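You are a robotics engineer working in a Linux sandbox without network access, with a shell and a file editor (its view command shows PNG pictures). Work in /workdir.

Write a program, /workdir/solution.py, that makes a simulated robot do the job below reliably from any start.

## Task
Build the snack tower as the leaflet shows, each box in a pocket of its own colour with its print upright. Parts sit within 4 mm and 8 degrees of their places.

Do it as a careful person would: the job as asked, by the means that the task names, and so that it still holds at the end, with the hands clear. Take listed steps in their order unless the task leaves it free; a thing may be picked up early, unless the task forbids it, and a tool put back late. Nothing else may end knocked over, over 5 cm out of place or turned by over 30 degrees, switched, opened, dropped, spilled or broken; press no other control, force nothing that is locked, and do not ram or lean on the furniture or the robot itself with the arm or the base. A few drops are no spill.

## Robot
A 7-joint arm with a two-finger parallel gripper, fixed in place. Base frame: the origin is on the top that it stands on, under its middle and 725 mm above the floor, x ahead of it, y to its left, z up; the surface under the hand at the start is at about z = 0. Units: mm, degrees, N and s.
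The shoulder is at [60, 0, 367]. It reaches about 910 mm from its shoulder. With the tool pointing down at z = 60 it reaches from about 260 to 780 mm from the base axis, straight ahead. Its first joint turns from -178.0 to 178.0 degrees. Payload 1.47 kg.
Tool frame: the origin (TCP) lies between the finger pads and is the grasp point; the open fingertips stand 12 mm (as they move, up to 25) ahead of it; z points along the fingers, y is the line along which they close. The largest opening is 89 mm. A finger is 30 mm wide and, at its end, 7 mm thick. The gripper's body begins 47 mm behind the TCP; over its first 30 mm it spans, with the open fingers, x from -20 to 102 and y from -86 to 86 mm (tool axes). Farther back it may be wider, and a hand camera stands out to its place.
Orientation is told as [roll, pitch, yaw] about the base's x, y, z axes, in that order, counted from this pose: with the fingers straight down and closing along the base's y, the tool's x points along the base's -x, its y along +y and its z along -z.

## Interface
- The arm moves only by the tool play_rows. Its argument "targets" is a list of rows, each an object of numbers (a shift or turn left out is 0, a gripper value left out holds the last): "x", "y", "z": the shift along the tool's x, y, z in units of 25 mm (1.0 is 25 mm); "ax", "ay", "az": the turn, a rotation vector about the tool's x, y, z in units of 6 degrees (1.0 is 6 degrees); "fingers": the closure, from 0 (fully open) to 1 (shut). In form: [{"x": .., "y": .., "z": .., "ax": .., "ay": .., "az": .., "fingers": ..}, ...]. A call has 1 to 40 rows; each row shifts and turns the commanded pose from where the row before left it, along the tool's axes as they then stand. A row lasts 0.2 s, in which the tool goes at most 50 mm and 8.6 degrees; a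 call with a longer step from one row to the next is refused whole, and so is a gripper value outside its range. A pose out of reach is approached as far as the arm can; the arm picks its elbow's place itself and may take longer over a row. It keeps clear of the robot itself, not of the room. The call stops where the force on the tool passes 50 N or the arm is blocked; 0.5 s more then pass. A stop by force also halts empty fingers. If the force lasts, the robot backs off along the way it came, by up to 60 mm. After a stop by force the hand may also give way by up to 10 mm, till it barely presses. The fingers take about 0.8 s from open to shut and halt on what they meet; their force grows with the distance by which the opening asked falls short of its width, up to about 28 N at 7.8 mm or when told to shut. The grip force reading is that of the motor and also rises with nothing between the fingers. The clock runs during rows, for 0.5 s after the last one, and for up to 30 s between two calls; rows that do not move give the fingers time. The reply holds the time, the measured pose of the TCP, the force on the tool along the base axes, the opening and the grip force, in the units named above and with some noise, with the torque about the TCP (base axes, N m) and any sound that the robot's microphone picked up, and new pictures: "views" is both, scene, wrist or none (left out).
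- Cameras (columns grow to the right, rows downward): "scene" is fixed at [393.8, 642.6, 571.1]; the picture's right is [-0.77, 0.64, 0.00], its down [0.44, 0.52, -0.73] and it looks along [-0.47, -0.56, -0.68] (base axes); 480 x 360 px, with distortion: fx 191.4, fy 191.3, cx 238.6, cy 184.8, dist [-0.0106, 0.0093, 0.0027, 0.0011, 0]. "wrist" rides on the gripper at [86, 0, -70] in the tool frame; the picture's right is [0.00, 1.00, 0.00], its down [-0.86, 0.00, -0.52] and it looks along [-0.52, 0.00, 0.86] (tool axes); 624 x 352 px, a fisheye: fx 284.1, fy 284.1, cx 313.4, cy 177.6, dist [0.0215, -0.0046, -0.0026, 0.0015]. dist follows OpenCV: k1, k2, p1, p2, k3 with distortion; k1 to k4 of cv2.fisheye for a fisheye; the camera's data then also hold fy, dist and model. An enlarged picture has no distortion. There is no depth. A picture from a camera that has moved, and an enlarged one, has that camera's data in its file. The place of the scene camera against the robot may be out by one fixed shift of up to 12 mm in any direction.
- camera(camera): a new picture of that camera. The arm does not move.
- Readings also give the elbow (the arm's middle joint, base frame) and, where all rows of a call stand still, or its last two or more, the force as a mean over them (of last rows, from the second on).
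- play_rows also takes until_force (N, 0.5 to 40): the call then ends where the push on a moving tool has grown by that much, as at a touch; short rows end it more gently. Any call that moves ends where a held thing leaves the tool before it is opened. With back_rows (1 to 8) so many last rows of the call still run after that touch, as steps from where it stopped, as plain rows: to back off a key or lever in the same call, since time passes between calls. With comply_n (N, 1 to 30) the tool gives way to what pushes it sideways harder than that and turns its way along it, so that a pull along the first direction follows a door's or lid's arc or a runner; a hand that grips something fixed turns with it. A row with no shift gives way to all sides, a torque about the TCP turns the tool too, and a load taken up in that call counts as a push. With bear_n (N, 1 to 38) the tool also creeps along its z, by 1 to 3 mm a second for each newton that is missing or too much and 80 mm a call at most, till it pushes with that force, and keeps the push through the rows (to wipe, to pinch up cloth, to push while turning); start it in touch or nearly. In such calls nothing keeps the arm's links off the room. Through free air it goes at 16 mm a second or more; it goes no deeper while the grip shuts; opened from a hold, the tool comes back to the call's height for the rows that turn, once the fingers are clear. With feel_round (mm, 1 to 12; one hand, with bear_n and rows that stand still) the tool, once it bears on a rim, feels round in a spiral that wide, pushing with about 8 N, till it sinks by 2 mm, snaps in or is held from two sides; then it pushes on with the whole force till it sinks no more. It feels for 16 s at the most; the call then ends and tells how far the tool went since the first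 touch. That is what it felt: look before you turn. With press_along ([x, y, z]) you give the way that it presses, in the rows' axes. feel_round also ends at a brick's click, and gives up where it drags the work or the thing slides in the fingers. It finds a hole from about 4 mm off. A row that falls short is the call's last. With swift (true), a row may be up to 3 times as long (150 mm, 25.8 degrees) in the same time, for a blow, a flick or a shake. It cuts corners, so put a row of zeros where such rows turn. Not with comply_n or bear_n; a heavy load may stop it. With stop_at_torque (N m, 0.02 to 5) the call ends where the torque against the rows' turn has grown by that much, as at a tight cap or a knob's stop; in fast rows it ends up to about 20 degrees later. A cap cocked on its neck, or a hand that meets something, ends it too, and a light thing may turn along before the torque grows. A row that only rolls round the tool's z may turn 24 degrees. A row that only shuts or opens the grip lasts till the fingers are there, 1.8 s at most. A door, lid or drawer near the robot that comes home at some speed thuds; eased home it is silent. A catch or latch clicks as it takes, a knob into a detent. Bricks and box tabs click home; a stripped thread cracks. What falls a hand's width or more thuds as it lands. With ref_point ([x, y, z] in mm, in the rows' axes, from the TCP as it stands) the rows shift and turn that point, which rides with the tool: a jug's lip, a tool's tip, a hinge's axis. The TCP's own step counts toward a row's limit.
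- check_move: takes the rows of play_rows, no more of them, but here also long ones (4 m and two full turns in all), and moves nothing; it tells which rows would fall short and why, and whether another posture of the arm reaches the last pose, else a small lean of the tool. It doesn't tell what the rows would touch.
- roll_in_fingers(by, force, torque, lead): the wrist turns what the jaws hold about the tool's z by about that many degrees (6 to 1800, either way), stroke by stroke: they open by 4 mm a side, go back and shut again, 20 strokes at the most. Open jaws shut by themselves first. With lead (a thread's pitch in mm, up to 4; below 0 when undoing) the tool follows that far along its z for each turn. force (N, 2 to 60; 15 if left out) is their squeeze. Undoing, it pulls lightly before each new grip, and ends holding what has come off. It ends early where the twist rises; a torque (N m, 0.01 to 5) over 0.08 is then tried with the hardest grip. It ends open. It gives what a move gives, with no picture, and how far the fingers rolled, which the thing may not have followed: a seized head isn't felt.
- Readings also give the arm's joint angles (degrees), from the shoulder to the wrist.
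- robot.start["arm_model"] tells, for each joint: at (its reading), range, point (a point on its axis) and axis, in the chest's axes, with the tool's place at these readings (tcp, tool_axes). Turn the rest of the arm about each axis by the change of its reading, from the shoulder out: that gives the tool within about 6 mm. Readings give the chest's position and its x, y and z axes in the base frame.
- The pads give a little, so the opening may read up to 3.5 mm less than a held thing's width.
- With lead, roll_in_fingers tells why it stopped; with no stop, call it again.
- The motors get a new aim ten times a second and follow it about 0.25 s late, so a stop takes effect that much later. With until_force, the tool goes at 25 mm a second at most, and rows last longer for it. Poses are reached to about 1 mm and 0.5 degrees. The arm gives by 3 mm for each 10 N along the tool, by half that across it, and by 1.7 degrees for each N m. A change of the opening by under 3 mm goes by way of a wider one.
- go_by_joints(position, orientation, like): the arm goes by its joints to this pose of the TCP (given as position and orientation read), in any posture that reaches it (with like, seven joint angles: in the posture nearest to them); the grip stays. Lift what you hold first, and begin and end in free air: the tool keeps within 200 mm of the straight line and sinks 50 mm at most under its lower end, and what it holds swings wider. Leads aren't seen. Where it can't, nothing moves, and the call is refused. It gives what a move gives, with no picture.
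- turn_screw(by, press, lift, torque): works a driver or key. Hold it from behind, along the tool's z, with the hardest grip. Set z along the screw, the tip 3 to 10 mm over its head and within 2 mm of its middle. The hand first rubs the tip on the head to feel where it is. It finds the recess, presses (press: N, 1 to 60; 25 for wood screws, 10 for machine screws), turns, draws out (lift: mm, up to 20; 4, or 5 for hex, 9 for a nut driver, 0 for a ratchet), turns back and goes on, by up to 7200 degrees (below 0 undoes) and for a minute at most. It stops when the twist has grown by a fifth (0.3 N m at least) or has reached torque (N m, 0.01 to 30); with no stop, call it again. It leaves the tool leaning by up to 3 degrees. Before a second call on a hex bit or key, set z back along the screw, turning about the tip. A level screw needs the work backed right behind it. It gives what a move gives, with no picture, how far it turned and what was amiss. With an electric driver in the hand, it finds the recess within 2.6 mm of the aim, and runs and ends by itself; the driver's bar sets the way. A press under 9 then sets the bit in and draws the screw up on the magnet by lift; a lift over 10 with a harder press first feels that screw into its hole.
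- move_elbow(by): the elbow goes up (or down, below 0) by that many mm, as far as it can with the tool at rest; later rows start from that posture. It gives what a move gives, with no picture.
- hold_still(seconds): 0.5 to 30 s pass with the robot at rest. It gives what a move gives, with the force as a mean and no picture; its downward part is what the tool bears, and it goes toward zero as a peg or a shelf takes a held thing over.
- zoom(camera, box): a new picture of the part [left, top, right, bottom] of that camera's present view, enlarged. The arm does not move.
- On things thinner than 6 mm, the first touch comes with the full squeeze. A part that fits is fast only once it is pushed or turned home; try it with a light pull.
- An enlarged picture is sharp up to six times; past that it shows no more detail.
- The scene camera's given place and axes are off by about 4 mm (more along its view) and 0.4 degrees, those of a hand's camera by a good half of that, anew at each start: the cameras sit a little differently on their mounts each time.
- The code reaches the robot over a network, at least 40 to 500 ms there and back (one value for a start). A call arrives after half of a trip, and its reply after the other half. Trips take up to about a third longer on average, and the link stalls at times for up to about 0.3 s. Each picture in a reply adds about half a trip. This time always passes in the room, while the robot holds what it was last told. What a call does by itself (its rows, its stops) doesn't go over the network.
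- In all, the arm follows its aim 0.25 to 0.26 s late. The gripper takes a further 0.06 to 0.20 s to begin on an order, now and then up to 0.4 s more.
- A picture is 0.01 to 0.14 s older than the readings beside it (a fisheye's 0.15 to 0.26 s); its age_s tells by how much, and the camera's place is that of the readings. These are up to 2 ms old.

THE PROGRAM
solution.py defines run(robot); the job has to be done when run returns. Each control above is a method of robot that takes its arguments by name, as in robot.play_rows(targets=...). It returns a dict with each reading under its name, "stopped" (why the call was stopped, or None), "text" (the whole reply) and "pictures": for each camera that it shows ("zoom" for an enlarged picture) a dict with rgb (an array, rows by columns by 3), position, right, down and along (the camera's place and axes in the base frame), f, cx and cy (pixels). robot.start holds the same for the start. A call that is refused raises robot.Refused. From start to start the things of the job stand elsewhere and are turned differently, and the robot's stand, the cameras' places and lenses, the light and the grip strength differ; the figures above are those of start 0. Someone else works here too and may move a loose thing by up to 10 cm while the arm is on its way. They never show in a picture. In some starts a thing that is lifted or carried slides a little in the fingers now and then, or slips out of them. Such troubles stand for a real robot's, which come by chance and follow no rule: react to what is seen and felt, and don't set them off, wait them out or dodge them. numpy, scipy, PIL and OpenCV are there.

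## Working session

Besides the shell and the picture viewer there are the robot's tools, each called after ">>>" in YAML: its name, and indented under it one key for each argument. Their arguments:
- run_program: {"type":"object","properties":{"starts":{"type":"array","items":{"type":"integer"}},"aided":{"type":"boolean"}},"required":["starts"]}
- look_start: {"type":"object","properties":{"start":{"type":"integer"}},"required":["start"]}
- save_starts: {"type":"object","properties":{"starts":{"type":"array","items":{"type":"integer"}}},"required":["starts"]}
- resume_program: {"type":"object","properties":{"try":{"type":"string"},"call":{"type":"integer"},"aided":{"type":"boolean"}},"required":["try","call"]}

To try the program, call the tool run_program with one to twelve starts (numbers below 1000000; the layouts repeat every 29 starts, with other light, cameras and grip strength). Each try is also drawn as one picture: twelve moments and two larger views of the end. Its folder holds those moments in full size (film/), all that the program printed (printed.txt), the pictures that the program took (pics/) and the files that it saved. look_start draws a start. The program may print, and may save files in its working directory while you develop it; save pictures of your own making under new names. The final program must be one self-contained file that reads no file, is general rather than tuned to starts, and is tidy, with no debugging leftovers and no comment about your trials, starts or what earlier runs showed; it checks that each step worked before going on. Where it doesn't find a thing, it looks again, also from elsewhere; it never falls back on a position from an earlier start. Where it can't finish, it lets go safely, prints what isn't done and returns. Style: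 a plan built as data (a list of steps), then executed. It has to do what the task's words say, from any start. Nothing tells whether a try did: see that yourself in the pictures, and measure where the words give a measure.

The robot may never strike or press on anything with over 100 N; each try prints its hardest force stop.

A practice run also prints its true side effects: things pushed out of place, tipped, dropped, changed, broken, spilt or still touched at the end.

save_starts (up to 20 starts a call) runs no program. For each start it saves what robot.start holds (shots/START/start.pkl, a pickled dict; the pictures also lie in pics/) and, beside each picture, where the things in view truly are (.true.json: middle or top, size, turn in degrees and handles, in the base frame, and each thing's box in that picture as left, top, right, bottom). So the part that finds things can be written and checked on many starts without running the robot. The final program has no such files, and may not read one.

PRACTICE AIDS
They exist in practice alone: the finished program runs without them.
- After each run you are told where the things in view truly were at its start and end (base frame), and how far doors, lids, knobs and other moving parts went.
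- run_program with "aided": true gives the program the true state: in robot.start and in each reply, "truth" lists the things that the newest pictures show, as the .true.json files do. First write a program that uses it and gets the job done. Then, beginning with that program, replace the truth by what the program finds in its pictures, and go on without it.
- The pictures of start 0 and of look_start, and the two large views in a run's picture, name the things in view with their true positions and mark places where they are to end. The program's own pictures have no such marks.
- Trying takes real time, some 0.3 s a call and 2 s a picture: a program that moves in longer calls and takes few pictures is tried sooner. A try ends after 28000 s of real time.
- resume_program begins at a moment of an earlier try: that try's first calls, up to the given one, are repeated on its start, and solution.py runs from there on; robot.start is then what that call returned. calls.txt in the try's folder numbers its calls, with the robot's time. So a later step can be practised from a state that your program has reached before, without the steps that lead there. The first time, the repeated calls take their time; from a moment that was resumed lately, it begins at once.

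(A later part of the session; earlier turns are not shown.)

```bash
cd /workdir && cat src/p5*.py src/p6*.py
```

```text
# ---------------------------------------------------------------- finding things in pictures


class Grid:
    """Square cells over a level rectangle; arrays over it are indexed by x, then y."""

    def __init__(self, frame, half, cell):
        self.cell = cell
        self.shape = tuple(2 * int(h / cell) + 1 for h in half)
        self.frame = frame @ shift(*(-cell * (n // 2) for n in self.shape))

    def points(self, indices, z=0.0):
        indices = np.atleast_2d(indices)
        return carry(self.frame, np.c_[indices * self.cell, np.full(len(indices), z)])

    def indices(self, points):
        return carry(inverse(self.frame), points)[..., :2] / self.cell

    def warp(self, view, image, z=0.0):
        """The image laid on the level at height z; zero where the view doesn't reach."""
        local = inverse(view.pose) @ self.frame @ shift(z=z)
        plane = np.c_[local[:3, 1] * self.cell, local[:3, 0] * self.cell, local[:3, 3]]
        lens = np.array([[view.f, 0, view.centre[0]], [0, view.f, view.centre[1]], [0, 0, 1]])
        laid = cv2.warpPerspective(image, lens @ plane, self.shape[::-1], flags=cv2.INTER_LINEAR | cv2.WARP_INVERSE_MAP)
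        rows, columns = np.ogrid[:self.shape[0], :self.shape[1]]
        laid[plane[2, 0] * columns + plane[2, 1] * rows + plane[2, 2] < 20] = 0
        return laid


def backdrop(view, solids, coarse=4):
    """Per pixel, how far the view's rays go before they meet the hand, the robot or a solid, and its colour."""
    solids = solids + view.hand + [solid._replace(colour=HAND) for solid in STAND + COLUMN]
    columns, rows = (np.arange(n // coarse) * coarse + (coarse - 1) / 2 for n in view.size)
    reach, index = cast(solids, view.eye, view.rays(lattice(rows, columns)[:, ::-1]))
    colours = np.array([solid.colour for solid in solids] + [HAND], np.uint8)[index]
    return (cv2.resize(image.reshape(len(rows), -1), tuple(view.size), interpolation=cv2.INTER_NEAREST)
            for image in (np.minimum(reach, 1e5).astype(np.float32), colours))


def grown(mask, pixels):
    return cv2.dilate(mask.astype(np.uint8), np.ones((2 * pixels + 1,) * 2)) > 0


def table_signs(grid, views):
    """For each cell, which way the views grow lighter (x and y) and whether they are as bluish as the table is."""
    total, count = np.zeros(grid.shape + (3,), np.float32), np.zeros(grid.shape + (1,), np.float32)
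    for view in views:
        free = grid.warp(view, (~grown(next(backdrop(view, [])) < 1e4, 5)).astype(np.float32)) > 0.99
        free = ndimage.binary_erosion(free, iterations=3)[..., None]
        shade = grid.warp(view, np.log(cv2.blur(view.rgb, (3, 3)) + 5))
        slope = np.stack(np.gradient(cv2.blur(shade[..., 0], (3, 3))), -1)
        total += free * np.dstack([slope / (norm(slope)[..., None] + 0.08), shade[..., 2] - shade[..., 0]])
        count += free
    signs, seen = total / np.maximum(count, 1), count[..., 0] > 0
    blue = 400 * np.clip(signs[..., 2] + 0.15, 0, 0.45)
    limit = cv2.threshold(blue[seen].astype(np.uint8), 0, 1, cv2.THRESH_OTSU)[0]
    signs[..., 2] = np.clip((blue - limit) / 20, -1, 1) * seen
    return signs


def find_table(views):
    """The table's frame, and its lead over the next best: a bluish rectangle, darker than what is round it, with the arm on its front."""
    grid = Grid(shift(), (1300, 1300), 8)
    signs, middle, half = table_signs(grid, views), np.array(grid.shape) // 2, np.round(TABLE_HALF / grid.cell).astype(int)
    cells = (lattice(*map(np.arange, grid.shape)) - middle).reshape(grid.shape + (2,))
    possible = (cells[..., 0] > half[0] / 4) & (np.abs(cells) < half).all(-1)
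    scores, frames = [], []
    for yaw in range(360):
        turned = cv2.warpAffine(signs, cv2.getRotationMatrix2D(middle.tolist(), -yaw, 1), grid.shape) @ np.float32(turn("z", yaw)[:3, :3])
        score = 0.5 * ndimage.uniform_filter(turned[..., 2], 2 * half)
        for axis, length in enumerate(2 * half[::-1]):
            edge = ndimage.uniform_filter1d(turned[..., axis], length, 1 - axis) * length / (4 * half.sum())
            score += np.roll(edge, -half[axis], axis) - np.roll(edge, half[axis], axis)
        peaks = possible & (score == cv2.dilate(score, np.ones((21, 21))))
        for k in np.argsort(-score[peaks])[:2]:
            scores.append(score[peaks][k])
            frames.append(turn("z", yaw) @ shift(*cells[peaks][k] * grid.cell))
    scores, best = np.array(scores), frames[np.argmax(scores)]
    return best, scores.max() - scores[~within(np.array(frames), best, 70, 8)].max()


def paleness(view, plain, size):
    """How much each pixel looks like white card, for a thing of this size in pixels.

    Card is a little warmer in tint than the table, and mostly brighter than the plain ground round it.
    A sheen, being broader than the thing, counts as ground.
    """
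    rgb = cv2.blur(view.rgb, (3, 3)) + 6
    shade, warmth = 40 * np.log(rgb.min(-1)), np.log(rgb[..., 0] / rgb[..., 2] * TABLE_TINT[2] / TABLE_TINT[0])
    coarse, plain = shade[::8, ::8].astype(np.uint8), plain[::8, ::8]
    disc = cv2.getStructuringElement(cv2.MORPH_ELLIPSE, (int(size / 8) | 1,) * 2)
    broad = cv2.dilate(cv2.erode(np.where(plain, coarse, 255), disc) * plain, disc)
    usual = np.where(plain, coarse, int(np.median(coarse[plain])) if plain.any() else 255)
    ground = cv2.resize(np.maximum(broad, cv2.medianBlur(usual, int(np.clip(size / 3, 5, 151)) | 1)), tuple(view.size))
    return (np.clip((warmth - 0.09) / 0.06 + (shade - ground - 8) / 25 + 0.5, 0, 1)
            * np.clip((rgb.min(-1) / rgb.max(-1) - 0.76) / 0.08 + 0.5, 0, 1))


def white_balance(views, table):
    """The gains that give the table its true tint."""
    top = [block(DARK, *1.8 * TABLE_HALF, -30, 0, table)]
    pixels = np.vstack([view.raw[list(backdrop(view, top))[1] == DARK][::20] for view in views]) + 1.0
    return (TABLE_TINT / np.median(pixels / pixels[:, 1:2], 0)).astype(np.float32)


def votes_for(view, kind, colour, behind):
    """Per pixel, above zero where this colour shows and the known things don't account for it, below where it doesn't show."""
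    plain = ~grown((behind != DARK) & (behind != TAN), 3)
    size = 2 * kind.half.max() * view.f / max(view.eye[2], 150)
    votes = 1.6 * (paleness(view, plain, size) if colour in PALE else likeness(view.rgb, colour)) - 0.6
    if kind in BOXES and colour != WHITE:      # print or glare
        votes = np.maximum(votes, 0.6 * np.maximum(paleness(view, plain, size), np.clip((view.rgb.min(-1) - 130) / 40, 0, 1)) - 0.6)
    return np.minimum(votes, ~grown(np.isin(behind, (colour, HAND, PAPER)), 3)).astype(np.float32)


class Search:
    """Looks for one kind of thing by the colours in some views, among solids that are known."""

    def __init__(self, kind, views, known):
        self.kind, self.views, self.known = kind, views, known
        telling = [solid for solid in kind.solids if solid.colour == kind.colour or solid.colour not in (TAN, WHITE, HAND) or kind in BOXES]
        self.palette = sorted({solid.colour for solid in telling})
        self.size = kind.half.max()
        skins = []
        for solid in telling:
            points, faces = skin_of(solid, max(7, self.size / 6))
            outside = clearance([other for other in telling if other is not solid], points[:, None], np.zeros(1)) > -0.01
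            skins.append((points[outside], faces[outside]))
        self.points, self.faces = (np.vstack(part).astype(np.float32) for part in zip(*skins))
        self.colours = np.concatenate([np.full(len(points), self.palette.index(solid.colour))
                                       for solid, (points, _) in zip(telling, skins)])
        self.least_area = 0.1 * norm(self.faces).sum()
        self.depths, self.votes = [], []
        for view in views:
            depth, behind = backdrop(view, known)
            self.depths.append(cv2.erode(depth, np.ones((5, 5))))
            self.votes.append(np.array([votes_for(view, kind, colour, behind) for colour in self.palette]))

    def score(self, poses):
        """For each pose, the area (mm2) that the views agree with less what they don't, and the two added up."""
        agreed, seen = np.zeros((2, len(poses)))
        for view, depth, votes in zip(self.views, self.depths, self.votes):
            pixel, ahead = view.project(poses[0, :3, 3])
            if ahead < 0 or not view.shows(pixel, -3 * self.size * view.f / ahead):
                continue
            local = (inverse(view.pose) @ poses).astype(np.float32)
            points = carry(local, self.points)
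            far = norm(points)
            area = np.maximum(-(points * (self.faces @ local[:, :3, :3].transpose(0, 2, 1))).sum(-1), 0) / far
            pixels = view.centre + 0.5 + view.f * points[..., :2] / np.maximum(points[..., 2:], 1)
            columns, rows = np.moveaxis(np.clip(pixels, 0, view.size - 1).astype(int), -1, 0)
            area *= view.shows(pixels, 0) & (far < depth[rows, columns] + 10)
            area *= votes[self.colours, rows, columns]
            agreed += area.sum(1)
            seen += np.abs(area).sum(1)
        return agreed, seen

    def volume(self, grid, heights):
        """The views' mean vote for each colour, height and cell; votes against count for little."""
        total, count = np.zeros((len(self.palette), len(heights)) + grid.shape, np.float32), np.zeros((len(heights),) + grid.shape)
        flat = grid.points(lattice(*map(np.arange, grid.shape)))[:, :2].reshape(grid.shape + (2,))
        for view, depth, votes in zip(self.views, self.depths, self.votes):
            aside = norm(flat - view.eye[:2])
            for level, z in enumerate(heights):
                open_to_view = grid.warp(view, depth, z) > np.hypot(aside, view.eye[2] - z) - 14
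                count[level] += open_to_view
                for colour, image in enumerate(votes):
                    laid = grid.warp(view, image, z) * open_to_view
                    total[colour, level] += np.maximum(laid, 0.25 * laid)
        return (total / (count + 0.7)).astype(np.float32)

    def guesses(self, frame, half, heights, count):
        """For each of the most likely places within the rectangle, the best pose there for each way of resting."""
        grid = Grid(frame, half, max(4, self.size / 16))
        pitch = 2 * grid.cell
        levels = np.arange(0, min(2 * self.kind.half[2], 110) + max(heights) + pitch, pitch) + pitch / 2
        volume, span = self.volume(grid, levels), int(1.5 * self.size / grid.cell) + 2
        maps, poses = [], []
        for height, rest in product(heights, self.kind.rests):
            period = 360 / self.kind.fold if rest is self.kind.rests[0] else 360
            yaws = np.arange(-30, 31, 10) if self.kind is LEAFLET else np.arange(0, period, 10)
            turned = [shift(z=height) @ turn("z", yaw) @ resting(self.kind, rest) for yaw in yaws]
            scores = np.zeros((len(turned),) + grid.shape, np.float32)
            for pose, score in zip(turned, scores):
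                points = carry(pose, self.points)
                cells = np.round(points[:, :2] / grid.cell).astype(int) + span
                kernel = np.zeros((len(self.palette), len(levels) + 1, 2 * span + 1, 2 * span + 1), np.float32)
                np.add.at(kernel, (self.colours, np.minimum(points[:, 2] // pitch, len(levels)).astype(int), *cells.T), norm(self.faces))
                for index in np.argwhere(kernel[:, :-1].any((2, 3))):
                    score += cv2.filter2D(volume[tuple(index)], -1, kernel[tuple(index)], borderType=cv2.BORDER_CONSTANT)
            maps.append(scores.max(0))
            poses.append((np.array(turned), scores.argmax(0)))
        maps, cells = np.array(maps), lattice(*map(np.arange, grid.shape)).reshape(grid.shape + (2,))
        for _ in range(count):
            peak = np.unravel_index(maps.max(0).argmax(), grid.shape)
            near = norm(cells - peak) * grid.cell < 0.7 * self.size
            found = []
            for score, (turned, best) in zip(maps, poses):
                cell = np.unravel_index(np.where(near, score, -np.inf).argmax(), grid.shape)
                found.append(grid.frame @ shift(*np.array(cell) * grid.cell) @ turned[best[cell]])
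            yield found
            maps[:, near] = -np.inf

    def climb(self, pose, spreads):
        """A pose near this one that scores best; spreads are along (mm) and about (degrees) the room's axes."""
        random, centre = np.random.default_rng(0), shift(z=self.kind.half[2])
        middle = pose @ centre
        spreads = np.r_[spreads[:3], np.radians(spreads[3:])]
        for shrink in 0.75 ** np.arange(7):
            moves = random.normal(0, shrink, (80, 6)) * spreads
            poses = np.tile(middle, (len(moves), 1, 1))
            poses[:, :3, :3] = Rotation.from_rotvec(moves[:, 3:]).as_matrix() @ middle[:3, :3]
            poses[:, :3, 3] += moves[:, :3]
            move = moves[np.argsort(-self.score(poses @ inverse(centre))[0])[:8]].mean(0)
            middle = twist(move[3:], middle[:3, 3] + move[:3]) @ shift(*-middle[:3, 3]) @ middle
        return middle @ inverse(centre)

    def tumbled(self, middle, count=4):
        """The best few of all the poses, however tilted, that have their middle near this one."""
        random = np.random.default_rng(0)
        poses = np.tile(np.eye(4), (4000, 1, 1))
        poses[:, :3, :3] = Rotation.from_quat(random.normal(0, 1, (len(poses), 4))).as_matrix()
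        poses[:, :3, 3] = middle + random.normal(0, self.size / 4, (len(poses), 3))
        poses = poses @ shift(z=-self.kind.half[2])
        scores = np.concatenate([self.score(part)[0] for part in np.array_split(poses, 8)])
        poses = np.array([self.climb(pose, np.array([7, 7, 7, 12, 12, 12])) for pose in poses[np.argsort(-scores)[:3 * count]]])
        return [self.climb(pose, np.array([3, 3, 3, 6, 6, 6])) for pose in poses[np.argsort(-self.score(poses)[0])[:count]]]

    def judge(self, pose, prior):
        """Fits the edges from this pose on, a box's also end for end, and tells how well the result suits the views."""
        things = [Thing(self.kind, start) for start in [pose] + [end_for_end(self.kind, pose)] * (self.kind in BOXES)]
        fits = [fit(thing, self.views, self.known, prior, reach=max(5, self.size / 14)) for thing in things]
        best = int(fits[-1][0] > fits[0][0] + 0.03)
        (share, count), (agreed, seen) = fits[best], self.score(things[best].pose[None])
        return Sighting(things[best], share * count / (count + 8), agreed[0], agreed[0] / (seen[0] + 1))

    def convinces(self, sighting):
        """Well matching edges make up for impure colours, and with large things pure colours for few edges."""
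        if self.kind in (BASE, TIER) and sighting.share > 0.35:     # their many thin walls blur into their floors
            return sighting.purity > -0.3 and sighting.area != 0
        least_share = 0.2 if self.size > 80 and sighting.purity > 0.3 else 0.35
        least_purity = 0.05 if sighting.share > 0.6 else 0.2
        least_area = self.least_area * (0.3 if sighting.share > 0.8 else 1)
        return sighting.share > least_share and sighting.purity > least_purity and sighting.area > least_area


# share: of the edges that match; area and purity: what the colours say, in all and per area seen.
Sighting = namedtuple("Sighting", "thing share area purity")


def resting(kind, rest):
    """The thing's pose when it lies in this way on z = 0, with its middle over the origin."""
    pose = rest @ shift(z=-kind.half[2])
    return shift(z=-lowest(placed(kind.solids, pose))) @ pose


# ---------------------------------------------------------------- what is where

FIXTURES = (LEAFLET, WAFER_BOARD, MINT_BOARD)
STOCK = {LEAFLET: 1, BASE: 1, TIER: 1, WAFER_BOARD: 1, MINT_BOARD: 1,
         RED_BOX: 4, BLUE_BOX: 4, GREEN_BOX: 4, FLOWER: 1, POST: 1}


def busyness(thing, views):
    """How much more the views vary at a board's fittings than they do all over it."""
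    fittings = [carry(thing.pose, skin_of(solid, 8)[0]) for solid in thing.kind.solids[1:]]
    groups = [carry(thing.pose, skin_of(thing.kind.solids[0], 12)[0])] + fittings
    samples = [[] for _ in groups]
    for view in views:
        shade = ndimage.gaussian_gradient_magnitude(np.log(view.rgb[..., 0] + 6), 1)
        plain = ~grown(likeness(view.rgb, TAN) < 0.3, 2)
        for points, found in zip(groups, samples):
            pixels, depth = view.project(points)
            columns, rows = pixels[view.shows(pixels) & (depth > 0)].astype(int).T
            found += list(shade[rows, columns][plain[rows, columns]])
    usual = np.percentile(samples[0] or [1], 30)
    return sum(min(np.median(found) / usual, 8) - 4 for found in samples[1:] if len(found) > 20)


class World:
    """The table and the things that are known to be on it."""

    def __init__(self, table):
        self.table, self.things = table, []

    def all_of(self, kind):
        return [thing for thing in self.things if thing.kind is kind]

    def missing(self):
        return [kind for kind, count in STOCK.items() if len(self.all_of(kind)) < count]

    def lacks_parts(self):
        return any(kind in GRIPS for kind in self.missing())

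    def solids(self, *without):
        return [solid for thing in self.things if thing not in without for solid in thing.solids]

    def scenery(self, *without):
        """What a picture shows besides these things."""
        return self.solids(*without) + [block(DARK, *2 * TABLE_HALF - 16, -30, 0, self.table)]

    def obstacles(self, *without):
        return self.solids(*without) + placed(ROOM, self.table)

    def ground(self, thing):
        """The height of what is under the thing: the table, a board or a floor of the tower."""
        floors = [other.solids[0] for other in self.things
                  if other.kind in (WAFER_BOARD, MINT_BOARD, BASE, TIER) and other.kind is not thing.kind]
        above = thing.middle + 5 * UP
        return 0 if thing.kind in FIXTURES + (BASE,) else max(0, above[2] - cast(floors, above, -UP[None])[0][0])

    def laid_down(self, thing):
        """The nearest pose in which the thing would lie still on the ground."""
        ups = [turn("z", yaw)[:3, :3] @ rest[2, :3] for rest in thing.kind.rests for yaw in np.arange(0, 360, 360 / thing.kind.fold)]
        up = thing.pose[2, :3]
        if thing.kind in BOXES:
            ups.append(-UP)
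        if thing.kind is POST:
            ups.append(unit(up * (1, 1, 0)))
        axis = thing.pose[:3, :3] @ max(ups, key=lambda candidate: candidate @ up)
        level = twist(unit(np.cross(axis, UP)) * np.arccos(min(axis[2], 1)))
        pose = shift(*thing.middle) @ level @ shift(*-thing.middle) @ thing.pose
        return shift(z=self.ground(thing) - lowest(placed(thing.kind.solids, pose))) @ pose

    def best_sighting(self, search, lying, leaning):
        """Of the poses that these lead to, lying still or leaning, the one that suits the views best."""
        sightings = [search.judge(self.laid_down(Thing(search.kind, pose)), RESTING) for pose in lying]
        if search.kind not in FIXTURES + (BASE,):
            starts = leaning + [max(sightings, key=lambda sighting: sighting.share).thing.pose]
            for sighting in (search.judge(pose, FREE) for pose in starts):
                sighting.thing.leans = True
                sightings.append(sighting)
        most = max(1, *(sighting.area for sighting in sightings))
        return max(sightings, key=lambda s: 2 * s.share + s.area / most - s.thing.leans * self.unsupported(s.thing, search.known))

    @staticmethod
    def unsupported(thing, solids):
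        """A price for a leaning pose, which is higher if nothing is there to lean on."""
        points = carry(thing.pose, hull_of(thing.kind))
        raised = points[points[:, 2] > points[:, 2].min() + 2]
        return 0.25 + 0.5 * (clearance([solid for solid in solids if solid.colour != DARK], raised[None], np.zeros(1))[0] > 10)

    def refined(self, search, thing):
        """The best sighting of the thing, which may lie further along, rolled or end for end, where that is hard to tell."""
        kind, poses = thing.kind, [thing.pose]
        if kind is LEAFLET:
            poses = [thing.pose @ shift(y=aside) for aside in steps(-100, 100, 20)]
        if kind in (POST, FLOWER):
            poses = [thing.pose @ turn("z", 360 / kind.fold * share) for share in (0, 0.25, 0.5, 0.75)]
        if kind is POST and tilt_of(thing.pose) > 20:
            poses += [end_for_end(kind, pose) for pose in poses]
        leaning = [thing.pose] + [search.climb(pose, np.array([4, 4, 4, 5, 5, 5])) for pose in poses] if thing.leans else []
        return self.best_sighting(search, poses, leaning)

    def discover(self, kind, views, frame=None, half=TABLE_HALF, heights=(4,)):
        """Looks for one more thing of this kind within a rectangle, and notes it if it is there."""
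        search = Search(kind, views, self.scenery())
        step = max(5, search.size / 12)
        flat, free = np.array([step, step, 0, 0, 0, 10]), np.array([step, step, step, 10, 10, 10])
        for guesses in search.guesses(self.table if frame is None else frame, half, heights, 3):
            lying = np.array([search.climb(self.laid_down(Thing(kind, pose)), flat) for pose in guesses[:len(kind.rests)]])
            leaning = np.array([search.climb(pose, free) for pose in guesses])
            leaning = search.climb(leaning[search.score(leaning)[0].argmax()], free / 2)
            sighting = self.best_sighting(search, lying[np.argsort(-search.score(lying)[0])[:3]], [leaning])
            if sighting.share < 0.7 and sighting.area > 0.2 * search.least_area and kind in GRIPS:
                sighting = self.best_sighting(search, [sighting.thing.pose], [sighting.thing.pose] + search.tumbled(sighting.thing.middle))
            if sighting.share < 0.6 and sighting.purity > 0.2:
                sighting = self.refined(search, sighting.thing)
            if search.convinces(sighting):
                thing = sighting.thing
                if kind in (WAFER_BOARD, MINT_BOARD):
                    ways = [Thing(board, thing.pose @ turn("z", yaw)) for board in (WAFER_BOARD, MINT_BOARD)
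                            if not self.all_of(board) for yaw in (0, 90, 180, 270)]
                    thing = max(ways, key=lambda way: busyness(way, views))
                    fit(thing, views, self.scenery(), reach=8)
                thing.views = list(views)
                self.things.append(thing)
                return thing
        return None

    def discover_all(self, views, **where):
        for kind in STOCK:
            while kind in self.missing() and self.discover(kind, views, **where):
                pass

    def riders(self, thing):
        """The thing and all that sits in it."""
        return [thing] + [rider for other in self.things if other.carrier is thing for rider in self.riders(other)]

    def move(self, thing, pose):
        change = pose @ inverse(thing.pose)
        for rider in self.riders(thing):
            rider.pose = change @ rider.pose

    def forget(self, thing):
        for rider in self.riders(thing):
            self.things.remove(rider)

    def whole(self, thing):
        """The kind that the thing makes up with all that sits in it."""
        solids = [solid for rider in self.riders(thing) for solid in placed(rider.solids, inverse(thing.pose))]
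        if len(solids) == len(thing.kind.solids):
            return thing.kind
        return Kind(thing.kind.name, thing.kind.colour, solids, thing.kind.half + (0, 0, 30), 1, UPRIGHT)

    def follow_tower(self, views, prior=None):
        """Tracks the base with all that is on it; the post may also have come to lean in its socket, or stood up again."""
        base = self.all_of(BASE)[0]
        found = self.track(base, views, prior, least=0.75)
        if found is False:
            for post in self.all_of(POST):
                if post.carrier and len(self.riders(post)) > 1:
                    self.track(post, views, trust((0.7, 0.7, 0.3), (4, 4, 2), lever=70 * UP), reach=9, least=0.7)
            found = self.track(base, views, prior)
        return found

    def find_again(self, thing, views):
        """Follows an upright thing that was moved a little, with all that sits in it."""
        search = Search(self.whole(thing), views, self.scenery(*self.riders(thing)))
        poses = [search.climb(guesses[0], np.array([6, 6, 0, 0, 0, 8]))
                 for guesses in search.guesses(shift(*thing.pose[:2, 3]), (160, 160), (0,), 1)]
        best = max((search.judge(pose @ turn("z", yaw), RESTING) for pose in poses for yaw in range(0, 360, 45)),
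                   key=lambda sighting: sighting.share - apart(sighting.thing.pose, thing.pose)[1] / 900)
        if best.share > 0.45:
            self.move(thing, best.thing.pose)

    def risk(self, places):
        """A price for carrying a thing over each place: if it slips, it bounces the further the higher it was,
        and it is hard to get back from the table's edges, the leaflet, the robot's stand and the tower."""
        below = places[:, None] * (1, 1, 0) + np.outer((5, 80), UP)
        traps = STAND + [thing.solids[thing.kind is LEAFLET] for thing in self.things if thing.kind in (LEAFLET, BASE)]
        gaps = np.minimum(clearance(traps, below, np.zeros(2), 400),
                          (TABLE_HALF - np.abs(carry(inverse(self.table), places)[:, :2])).min(1))
        height = np.maximum(places[:, 2], 0)
        return height / 100 + 6 * np.exp(-(np.maximum(gaps, 0) / (30 + 0.6 * height)) ** 2)

    def track(self, thing, views, prior=None, reach=5, least=0.55):
        """Brings the thing's pose up to date if the views show it near its place; None if they show too little of it."""
        if prior is None:
            prior = trust(1.5, 1.5) if thing.leans else trust((4, 4, 0.05), (0.05, 0.05, 5))
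        trial = Thing(self.whole(thing), thing.pose)
        share, count = fit(trial, views, self.scenery(*self.riders(thing)), prior, reach)
        if count < 25:
            return None
        if share > least:
            self.move(thing, trial.pose)
        return share > least

    def is_gone(self, thing, view):
        """Whether the view plainly shows that the thing isn't where it was."""
        pixel, depth = view.project(thing.middle)
        if depth < 0 or not view.shows(pixel, 20):
            return False
        search = Search(thing.kind, [view], self.scenery(thing))
        agreed, seen = search.score(thing.pose[None])
        if agreed[0] > -0.5 * seen[0] or seen[0] < search.least_area / 2:
            return False
        return fit(Thing(thing.kind, thing.pose), [view], self.scenery(thing), trust(2, 2), reach=4)[0] < 0.55

    def study(self, thing, view):
        """Works out from a close view and the earlier ones just how a loose thing lies; tells whether it is there."""
        if self.is_gone(thing, view):
            return False
        views = thing.views + [view]
        found = self.refined(Search(thing.kind, views, self.scenery(thing)), thing).thing
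        thing.pose, thing.leans, thing.views = found.pose, found.leans, views
        return self.track(thing, [view]) is not False

    def print_side(self, thing):
        """Above zero if the brand, a pale band on both faces, is at the box's top end; near zero if that isn't seen."""
        half, total, weight = thing.kind.half, 0.0, 1.0
        for view, side in product(thing.views, (-1, 1)):
            band = lattice(np.linspace(-0.75, 0.75, 14), [side], np.linspace(0.62, 0.8, 5)) * half
            points = carry(thing.pose, np.vstack([band, band * (1, 1, -1)]) + (0, 0, half[2]))
            pixels, depth = view.project(points)
            square_on = side * thing.pose[:3, 1] @ unit(view.eye - thing.middle)
            reach = cast(self.solids(thing) + view.hand + STAND, view.eye, unit(points - view.eye))[0]
            seen = (view.shows(pixels) & (depth > 0) & (reach > norm(points - view.eye))).reshape(2, -1).all(0)
            if square_on > 0.2 and seen.sum() > 20:
                rgb = view.colours(pixels.reshape(2, -1, 2))[:, seen] + 3
                paler = (rgb.min(-1) / rgb.max(-1)).mean(1) @ (1, -1)
                worth = square_on * seen.mean() * (view.f / depth.mean()) ** 2
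                total, weight = total + worth * paler, weight + worth
        return total / weight
```

```bash
cd /workdir && cat src/p7*.py src/p8*.py
```

```text
# ---------------------------------------------------------------- looking

PICTURE_LAG = 0.5      # pictures are older than the readings, so the arm rests this long (s) before each


def facing(eye, target, roll):
    """A camera's pose at the eye, looking at the target and rolled about that line."""
    along = unit(target - eye)
    right = unit(np.cross(along, (1.0, 0.01, 0.02)))
    pose = shift(*eye)
    pose[:3, :3] = np.c_[right, np.cross(along, right), along]
    return pose @ turn("z", roll)


def way_up(bearing, slant):
    """The direction that leans from straight up by the slant, toward the bearing."""
    return (turn("z", bearing) @ turn("y", slant))[:3, 2]


class Eyes:
    """Takes pictures with the hand's camera, and brings it to where it sees well."""

    def __init__(self, arm):
        self.arm, self.lens = arm, Lens()
        self.fisheye = arm.robot.start["pictures"]["wrist"]

    def shoot(self, target=None, span=None):
        """An enlarged picture that reaches a span (mm) round the target; without one, a wide picture."""
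        height, width = self.fisheye["rgb"].shape[:2]
        middle, half = np.array([self.fisheye["cx"], self.fisheye["cy"]]), 0.7 * self.fisheye["f"]
        if target is not None:
            local = carry(inverse(self.arm.pose @ MOUNT), target[None])[0]
            middle = middle + self.fisheye["f"] * np.arctan2(norm(local[:2]), local[2]) * unit(local[:2])
            half = min(half, max(24, self.fisheye["f"] * np.arctan(span / norm(local))))
        middle = np.clip(middle, 24, (width - 24, height - 24))
        box = np.r_[np.maximum(middle - half, 0), np.minimum(middle + half, (width, height))]
        time.sleep(PICTURE_LAG)
        view = View(self.arm.robot.zoom(camera="wrist", box=box.tolist())["pictures"]["zoom"], self.lens)
        view.hand = placed(finger_solids(self.arm.width) + PALM[:1], view.reported @ inverse(MOUNT))
        return view

    def go_to_see(self, target, zones, distance, cost_of, screens=()):
        """Aims the camera at the target from the cheapest direction; cost_of prices the camera's z and x axes."""
        ways = [UP] + [way_up(bearing, slant) for slant in (18, 36, 54) for bearing in range(slant, slant + 360, 40)]
        ways = np.array(ways)[cast(screens, target, np.array(ways))[0] > distance]
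        cameras = np.array([facing(target + way * distance * far, target, roll)
                            for way in ways for far in (1, 1.35) for roll in range(0, 360, 45)]).reshape(-1, 4, 4)
        cost = cost_of(cameras[:, :3, 2], cameras[:, :3, 0]) + norm(cameras[:, :3, 3] - target) / distance
        tools, solids = cameras @ inverse(MOUNT), sum(zones, [])
        roomy = np.flatnonzero(hand_gaps(solids, tools, self.arm.opening) > 25)
        order = roomy[np.argsort(cost[roomy])]
        for batch in np.array_split(order, len(order) // 60 + 1):
            q, which = self.arm.chain.postures(tools[batch])
            total = cost[batch][which] + 0.4 * self.arm.chain.strain(q) + 0.15 * np.abs(q - self.arm.q).max(1, initial=0)
            clear = np.flatnonzero(self.arm.gaps(solids, q, self.arm.opening) > 25) if len(q) else []
            for k in sorted(clear, key=total.__getitem__)[:4]:
                try:
                    self.arm.travel(zones, q[k])
                    return True
                except Trouble:
                    continue
        return False


def looking(way, right=None):
    """A price for camera poses by how far their direction, and perhaps their roll, is from the one wanted."""
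    def cost_of(ways, rights):
        cost = 4 * np.arccos((ways @ way).clip(-1, 1))
        return cost if right is None else cost + 1 - rights @ right
    return cost_of


FROM_ABOVE = looking(-UP)


# ---------------------------------------------------------------- planning how to take a thing and set it down

# The fingers close across this width, turned by any of the yaws about the frame's z. They aim at one of the
# heights and reach past it by one of the depths; band is the half width and the heights of what a pad can touch.
# They may come askew by the skew, or turned about the upright; the thing then tips or turns as they close on it.
Grip = namedtuple("Grip", "width yaws heights depths band cost skew frame", defaults=[0, np.eye(4)])


def box_grips(kind):
    width, thickness, height = 2 * kind.half
    heights, depths = (height - 14, height - 22, height / 2, 10), (12, 6, 3, 0, -6)
    return [Grip(thickness, (0, 180), heights, depths, (width / 2, 0, height), 0, 14),
            Grip(width, (90, 270), heights, depths, (thickness / 2, 0, height), 1.0, 9),
            Grip(height, (0, 180), (-10, 0, 10), (6, 3, 0, -4), (thickness / 2, -width / 2, width / 2), 2.5, 7,
                 shift(z=height / 2) @ turn("x", 90) @ turn("y", 90))]


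GRIPS = {**{kind: box_grips(kind) for kind in BOXES},
         POST: [Grip(42, range(0, 360, 15), (66,), (14, 4), (1, 21, 84), 0),
                Grip(42, range(0, 360, 30), (40,), (8,), (1, 21, 84), 0.5)],
         TIER: [Grip(40, range(0, 360, 15), (44,), (13, 6), (1, 28, 58), 0)],
         FLOWER: [Grip(52, range(0, 360, 60), (66,), (16, 12, 8), (15, 63, 69), 0),
                  Grip(58, range(30, 360, 60), (66,), (14, 8), (1, 63, 69), 1.5)]}

# The tool's poses in the thing's frame: entries before the fingers close, poses after.
Grasps = namedtuple("Grasps", "entries openings poses widths costs")
Move = namedtuple("Move", "cost entry opening grasp width goal to_take to_set")     # the last two: postures in free air

TIGHT, ROOMY = 2.0, 20.0       # the least gap beside a thing, and in free air


def grasps_from(kind, grip, rows, opening, upright=UP):
    """Grasps by rows of yaw, tilt, height and depth and, for the way in, skew, spin about the upright and shift aside."""
    yaw, tilt, height, depth, skew, spin, aside = rows.T
    tip = finger_tip(grip.width)
    poses = screws(UP, yaw, height) @ screws(LEFT, tilt) @ DOWN @ screws(UP, mm=depth - tip)
    band = lattice(steps(-grip.band[0], grip.band[0], 2), steps(*grip.band[1:], 2))
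    across = np.cross(poses[:, :3, 1], UP)
    touched = (band[:, :1] * across[:, None] + band[:, 1:] * UP - poses[:, None, :3, 3]) @ poses[:, :3, :3]
    touching = (np.abs(touched[..., 0]) < 15) & (touched[..., 2] < tip) & (touched[..., 2] > tip - 38)
    share = touching.sum(1) / (min(grip.band[0] + 1, 15) * min((grip.band[2] - grip.band[1]) / 2 + 1, 19))
    poses = grip.frame @ poses
    costs = grip.cost + 0.4 * (1 / np.clip(share, 0.01, 1) - 1) + np.abs(skew) / 4 + np.abs(spin) / 10 + np.abs(aside) / 4
    if kind is FLOWER:      # the camera should see the stem past the petals
        aslant = np.degrees(np.arccos(unit((poses @ MOUNT)[:, :3, 3])[:, 2]))
        costs += 4 * np.clip((38 - aslant) / 16, 0, 1) ** 2
    pivots = poses @ screws(UP, mm=(touched[..., 2] * touching).sum(1) / np.maximum(touching.sum(1), 1))
    entries = pivots @ screws(AHEAD, skew) @ screws(LEFT, mm=aside) @ inverse(pivots) @ poses
    entries[:, :3, 3] -= pivots[:, :3, 3]
    entries = screws(upright, spin) @ entries
    entries[:, :3, 3] += pivots[:, :3, 3]
    centres, radii = hand_spheres(opening)
    fits = (share > 0.12) & (clearance(kind.solids, carry(entries, centres[radii > 1]), radii[radii > 1]) > 2.5)
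    return Grasps(entries, np.full(len(rows), opening), poses, np.full(len(rows), grip.width), np.where(fits, costs, np.inf))


def gathered(sets):
    """The possible ones of several sets of grasps."""
    grasps = Grasps(*map(np.concatenate, zip(*sets)))
    return Grasps(*(field[np.isfinite(grasps.costs)] for field in grasps))


@lru_cache(maxsize=None)
def square_grasps(kind):
    return gathered(grasps_from(kind, grip, lattice(grip.yaws, range(-180, 180, 15), grip.heights, grip.depths, [0], [0], [0]), gape(grip.width))
                    for grip in GRIPS[kind])


def awkward_grasps(thing, solids, chain, random, brood=20):
    """Grasps of a box that come askew or off centre: for each way of coming, the one bred to leave the most room."""
    upright, sets = np.eye(3)[np.abs(thing.pose[2, :3]).argmax()], []
    for grip, wider in product(GRIPS[thing.kind], (0, 8)):
        opening = gape(grip.width + wider)
        low, high = np.array([(grip.band[1] - 5, -16, -grip.skew, -32, -6), (grip.band[2] + 5, 14, grip.skew, 32, 6)])
        rows = lattice(grip.yaws, np.arange(-180, 180, 12) + random.uniform(0, 12), grip.heights[:1], [0], [0], [0], [0])
        rows = rows[np.isfinite(lean_cost(thing.pose @ grasps_from(thing.kind, grip, rows, opening).entries))]
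        for spread in 0.35 * 0.83 ** np.arange(12):
            young = np.repeat(rows[:, None], brood, 1)
            young[:, 1:, 2:] = np.clip(young[:, 1:, 2:] + random.normal(0, spread, (len(rows), brood - 1, 5)) * (high - low), low, high)
            grasps = grasps_from(thing.kind, grip, young.reshape(-1, 7), opening, upright)
            costs, possible = grasps.costs, np.isfinite(grasps.costs)
            entries = thing.pose @ grasps.entries[possible]
            costs[possible] += (1.5 * np.maximum(7 - hand_gaps(solids, entries, opening), 0)
                                + np.maximum(chain.stretch(entries) - chain.LONGEST + 8, 0))
            rows = young[np.arange(len(rows)), costs.reshape(-1, brood).argmin(1)]
        sets.append(grasps_from(thing.kind, grip, rows, opening, upright))
    return gathered(grasps._replace(costs=grasps.costs + 1) for grasps in sets)


def hidden_share(kind, goal, grasp, solids):
    """How much of a thing that is held just over its goal the solids hide from the hand's camera."""
    pose = shift(z=25) @ goal
    eye, points = (pose @ grasp @ MOUNT)[:3, 3], carry(pose, hull_of(kind))
    return (cast(solids, eye, unit(points - eye))[0] < norm(points - eye)).mean()


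def lean_cost(poses):
    """A price for how far the tool leans from pointing down; it may not point up."""
    lean = 180 - tilt_of(poses)
    return np.where(lean < 96, (lean / 55) ** 2, np.inf)


def gap_cost(gaps, least, ample):
    return np.where(gaps > least, 2 * np.clip((ample - gaps) / (ample - least), 0, 1) ** 2, np.inf)


class Planner:
    def __init__(self, arm, world):
        self.arm, self.world = arm, world

    def reach(self, poses, openings, solids, widely):
        """For each pose of the open hand, what it costs to get there and the best posture for it."""
        costs, postures = np.full(len(poses), np.inf), np.zeros((len(poses), 7))
        hand = costs.copy()
        for opening in set(openings):
            same = np.flatnonzero((openings == opening) & np.isfinite(lean_cost(poses)))
            hand[same] = gap_cost(hand_gaps(solids, poses[same], opening), TIGHT, 9)
        possible = np.flatnonzero(np.isfinite(hand))
        if len(possible):
            q, which = self.arm.chain.postures(poses[possible], widely)
            if len(q):
                total = hand[possible[which]] + self.arm.chain.strain(q) + gap_cost(self.arm.link_gaps(solids, q), 8, 35)
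                order = np.argsort(-total)
                costs[possible[which[order]]], postures[possible[which[order]]] = total[order], q[order]
        return costs, postures

    def way_out(self, q, direction, least, solids, opening, load=None, left=()):
        """The posture in which a straight way from q first comes into free air, at least so far off; else None.

        load: points of what the hand holds; left: the solids of what stands between its open fingers at first.
        """
        distances = np.arange(0, least + 130, 10)
        poses = np.array([shift(*direction * d) for d in distances]) @ self.arm.chain.forward(q[None])[0][0]
        path, reached = self.arm.chain.solve(poses, np.tile(q, (len(poses), 1)))
        gaps = self.arm.gaps(solids, path, opening)
        smooth = np.abs(np.diff(path, axis=0, prepend=path[:1])).max(1) < 0.15
        passable = np.logical_and.accumulate(reached & smooth & (gaps > TIGHT - 0.5))
        if left:
            gaps = np.minimum(gaps, hand_gaps(left, poses, opening))
        if load is not None:
            loaded = self.arm.gaps(solids, path, opening, load)
            passable &= np.logical_and.accumulate(loaded > min(loaded[0], 0) - 2.5)
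            gaps = np.minimum(gaps, loaded)
        ends = np.flatnonzero(passable & (distances >= least))
        if not len(ends) or gaps[ends].max() < ROOMY / 2:
            return None
        return path[ends[np.minimum(gaps[ends], ROOMY).argmax()]]

    def way_off(self, q, solids, width, load, aslant=True):
        """The posture in free air that a held thing is lifted to: straight up or, failing that, aslant; else None."""
        directions = [UP] + [way_up(bearing, slant) for slant in (20, 55) for bearing in range(0, 360, 60)] * aslant
        least = 100 if self.world.lacks_parts() and not aslant else 30      # a missing part might stand in the way
        ends = (self.way_out(q, direction, least, solids, width, load) for direction in directions)
        return next((end for end in ends if end is not None), None)

    def ways(self, q, kind, grasp, width, solids, opening, aslant):
        """From the posture that holds the thing: free air for the empty hand, straight back, and with the thing."""
        pose = self.arm.chain.forward(q[None])[0][0]
        own = placed(kind.solids, pose @ inverse(grasp))
        back = self.way_out(q, -pose[:3, 2], 50, solids, opening, left=own)
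        up = None if back is None else self.way_off(q, solids, width, carry(inverse(grasp), hull_of(kind)), aslant)
        return None if up is None else (back, up)

    def cheapest(self, thing, grasps, goals, takes=None, widely=False):
        """The best move of the thing to one of the goals (poses with prices), or None; takes: postures for the grasps."""
        solids = self.world.obstacles(thing)
        poses = np.array([pose for pose, _ in goals])[:, None] @ grasps.poses
        prices = np.array([price for _, price in goals])[:, None] + grasps.costs + 1.5 * lean_cost(poses)
        order = np.argsort(prices, None)[:min(np.isfinite(prices).sum(), 2400)]
        best, leaving = None, {}
        for first in range(0, len(order), 200):
            at, by = np.unravel_index(order[first:first + 200], prices.shape)
            if best and prices[at[0], by[0]] > best.cost - 0.3:
                break
            costs, postures = self.reach(poses[at, by], gape(grasps.widths[by]), solids, widely)
            costs += prices[at, by] + (0 if takes is None else 0.3 * norm((postures - takes[by])[:, 1:6]))
            for k in np.argsort(costs)[:12]:
                if costs[k] >= (best.cost if best else np.inf):
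                    break
                details = thing.kind, grasps.poses[by[k]], grasps.widths[by[k]], solids
                if by[k] not in leaving:
                    leaving[by[k]] = (None, None) if takes is None else self.ways(takes[by[k]], *details, grasps.openings[by[k]], widely)
                cost = costs[k] + 8 * hidden_share(thing.kind, goals[at[k]][0], details[1], solids) ** 2
                arriving = leaving[by[k]] and not (best and cost >= best.cost) and self.ways(postures[k], *details, gape(details[2]), False)
                if arriving:
                    best = Move(cost, *(field[by[k]] for field in grasps[:4]), goals[at[k]][0], leaving[by[k]][0], arriving[1])
        return best

    def transfer(self, thing, choices, spurned=()):
        """The best way to take the thing and set it on a goal; the choices, lists of goals, are tried in turn.

        Grasps like the spurned ones cost more.
        """
        solids = self.world.obstacles(thing)

        @lru_cache(maxsize=None)
        def taking(widely, askew):
            grasps = awkward_grasps(thing, solids, self.arm.chain, self.arm.random) if askew else square_grasps(thing.kind)
            costs, postures = self.reach(thing.pose @ grasps.entries, grasps.openings, solids, widely)
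            costs += lean_cost(thing.pose @ grasps.entries) + sum(3.0 * within(grasps.entries, other, 12, 20) for other in spurned)
            return grasps._replace(costs=grasps.costs + costs), postures

        efforts = [(1.5, False, False), (3, True, False)] + [(8, True, True)] * (thing.kind in BOXES)
        best = None
        for goals, (excess, widely, askew) in product(filter(None, choices), efforts):
            if not best or best.cost > min(price for _, price in goals) + excess:
                priced, postures = taking(widely, askew)
                move = self.cheapest(thing, priced, goals, postures, widely)
                best = min(filter(None, (best, move)), key=lambda m: m.cost, default=None)
        return best

    def spots(self, thing, near, count=6):
        """Free places on the table, within easy reach."""
        points = carry(self.world.table, lattice(*(steps(70 - h, h - 70, 35) for h in TABLE_HALF), [0]))
        solids = self.world.solids(thing) + STAND
        room = np.min([clearance(solids, points[:, None] + z * UP, np.zeros(1), 200) for z in (5, 40, 80)], 0)
        room -= thing.kind.half[0]
        out = norm(points - (60, 0, 0))
        costs = gap_cost(room, 20, 90) + ((out - 480) / 200) ** 2 + norm(points - near) / 600
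        chosen = []
        while len(chosen) < count and np.isfinite(costs.min()):
            chosen.append((points[costs.argmin()], costs.min()))
            costs[norm(points - chosen[-1][0]) < 110] = np.inf
        return [(point, cost - chosen[0][1]) for point, cost in chosen]

    def asides(self, thing):
        """Goals on free places: standing, and dearer, lying with the top toward the robot, which makes it easy to stand up."""
        standing, lying = [], []
        for point, cost in self.spots(thing, thing.middle):
            standing += [(shift(*point) @ turn("z", yaw), cost + (12 if thing.kind is FLOWER else 5)) for yaw in range(0, 360, 30)]
            for rest, aside in product(thing.kind.rests[1:], (-40, 0, 40)):
                for pose in twins(thing.kind, resting(thing.kind, rest)):
                    heading = np.degrees(np.arctan2(-point[1], 60 - point[0]) - np.arctan2(pose[1, 2], pose[0, 2]))
                    if tilt_of(pose) < 120:
                        lying.append((shift(*point) @ turn("z", heading + aside) @ pose, cost + 14))
        return [standing, lying]
```

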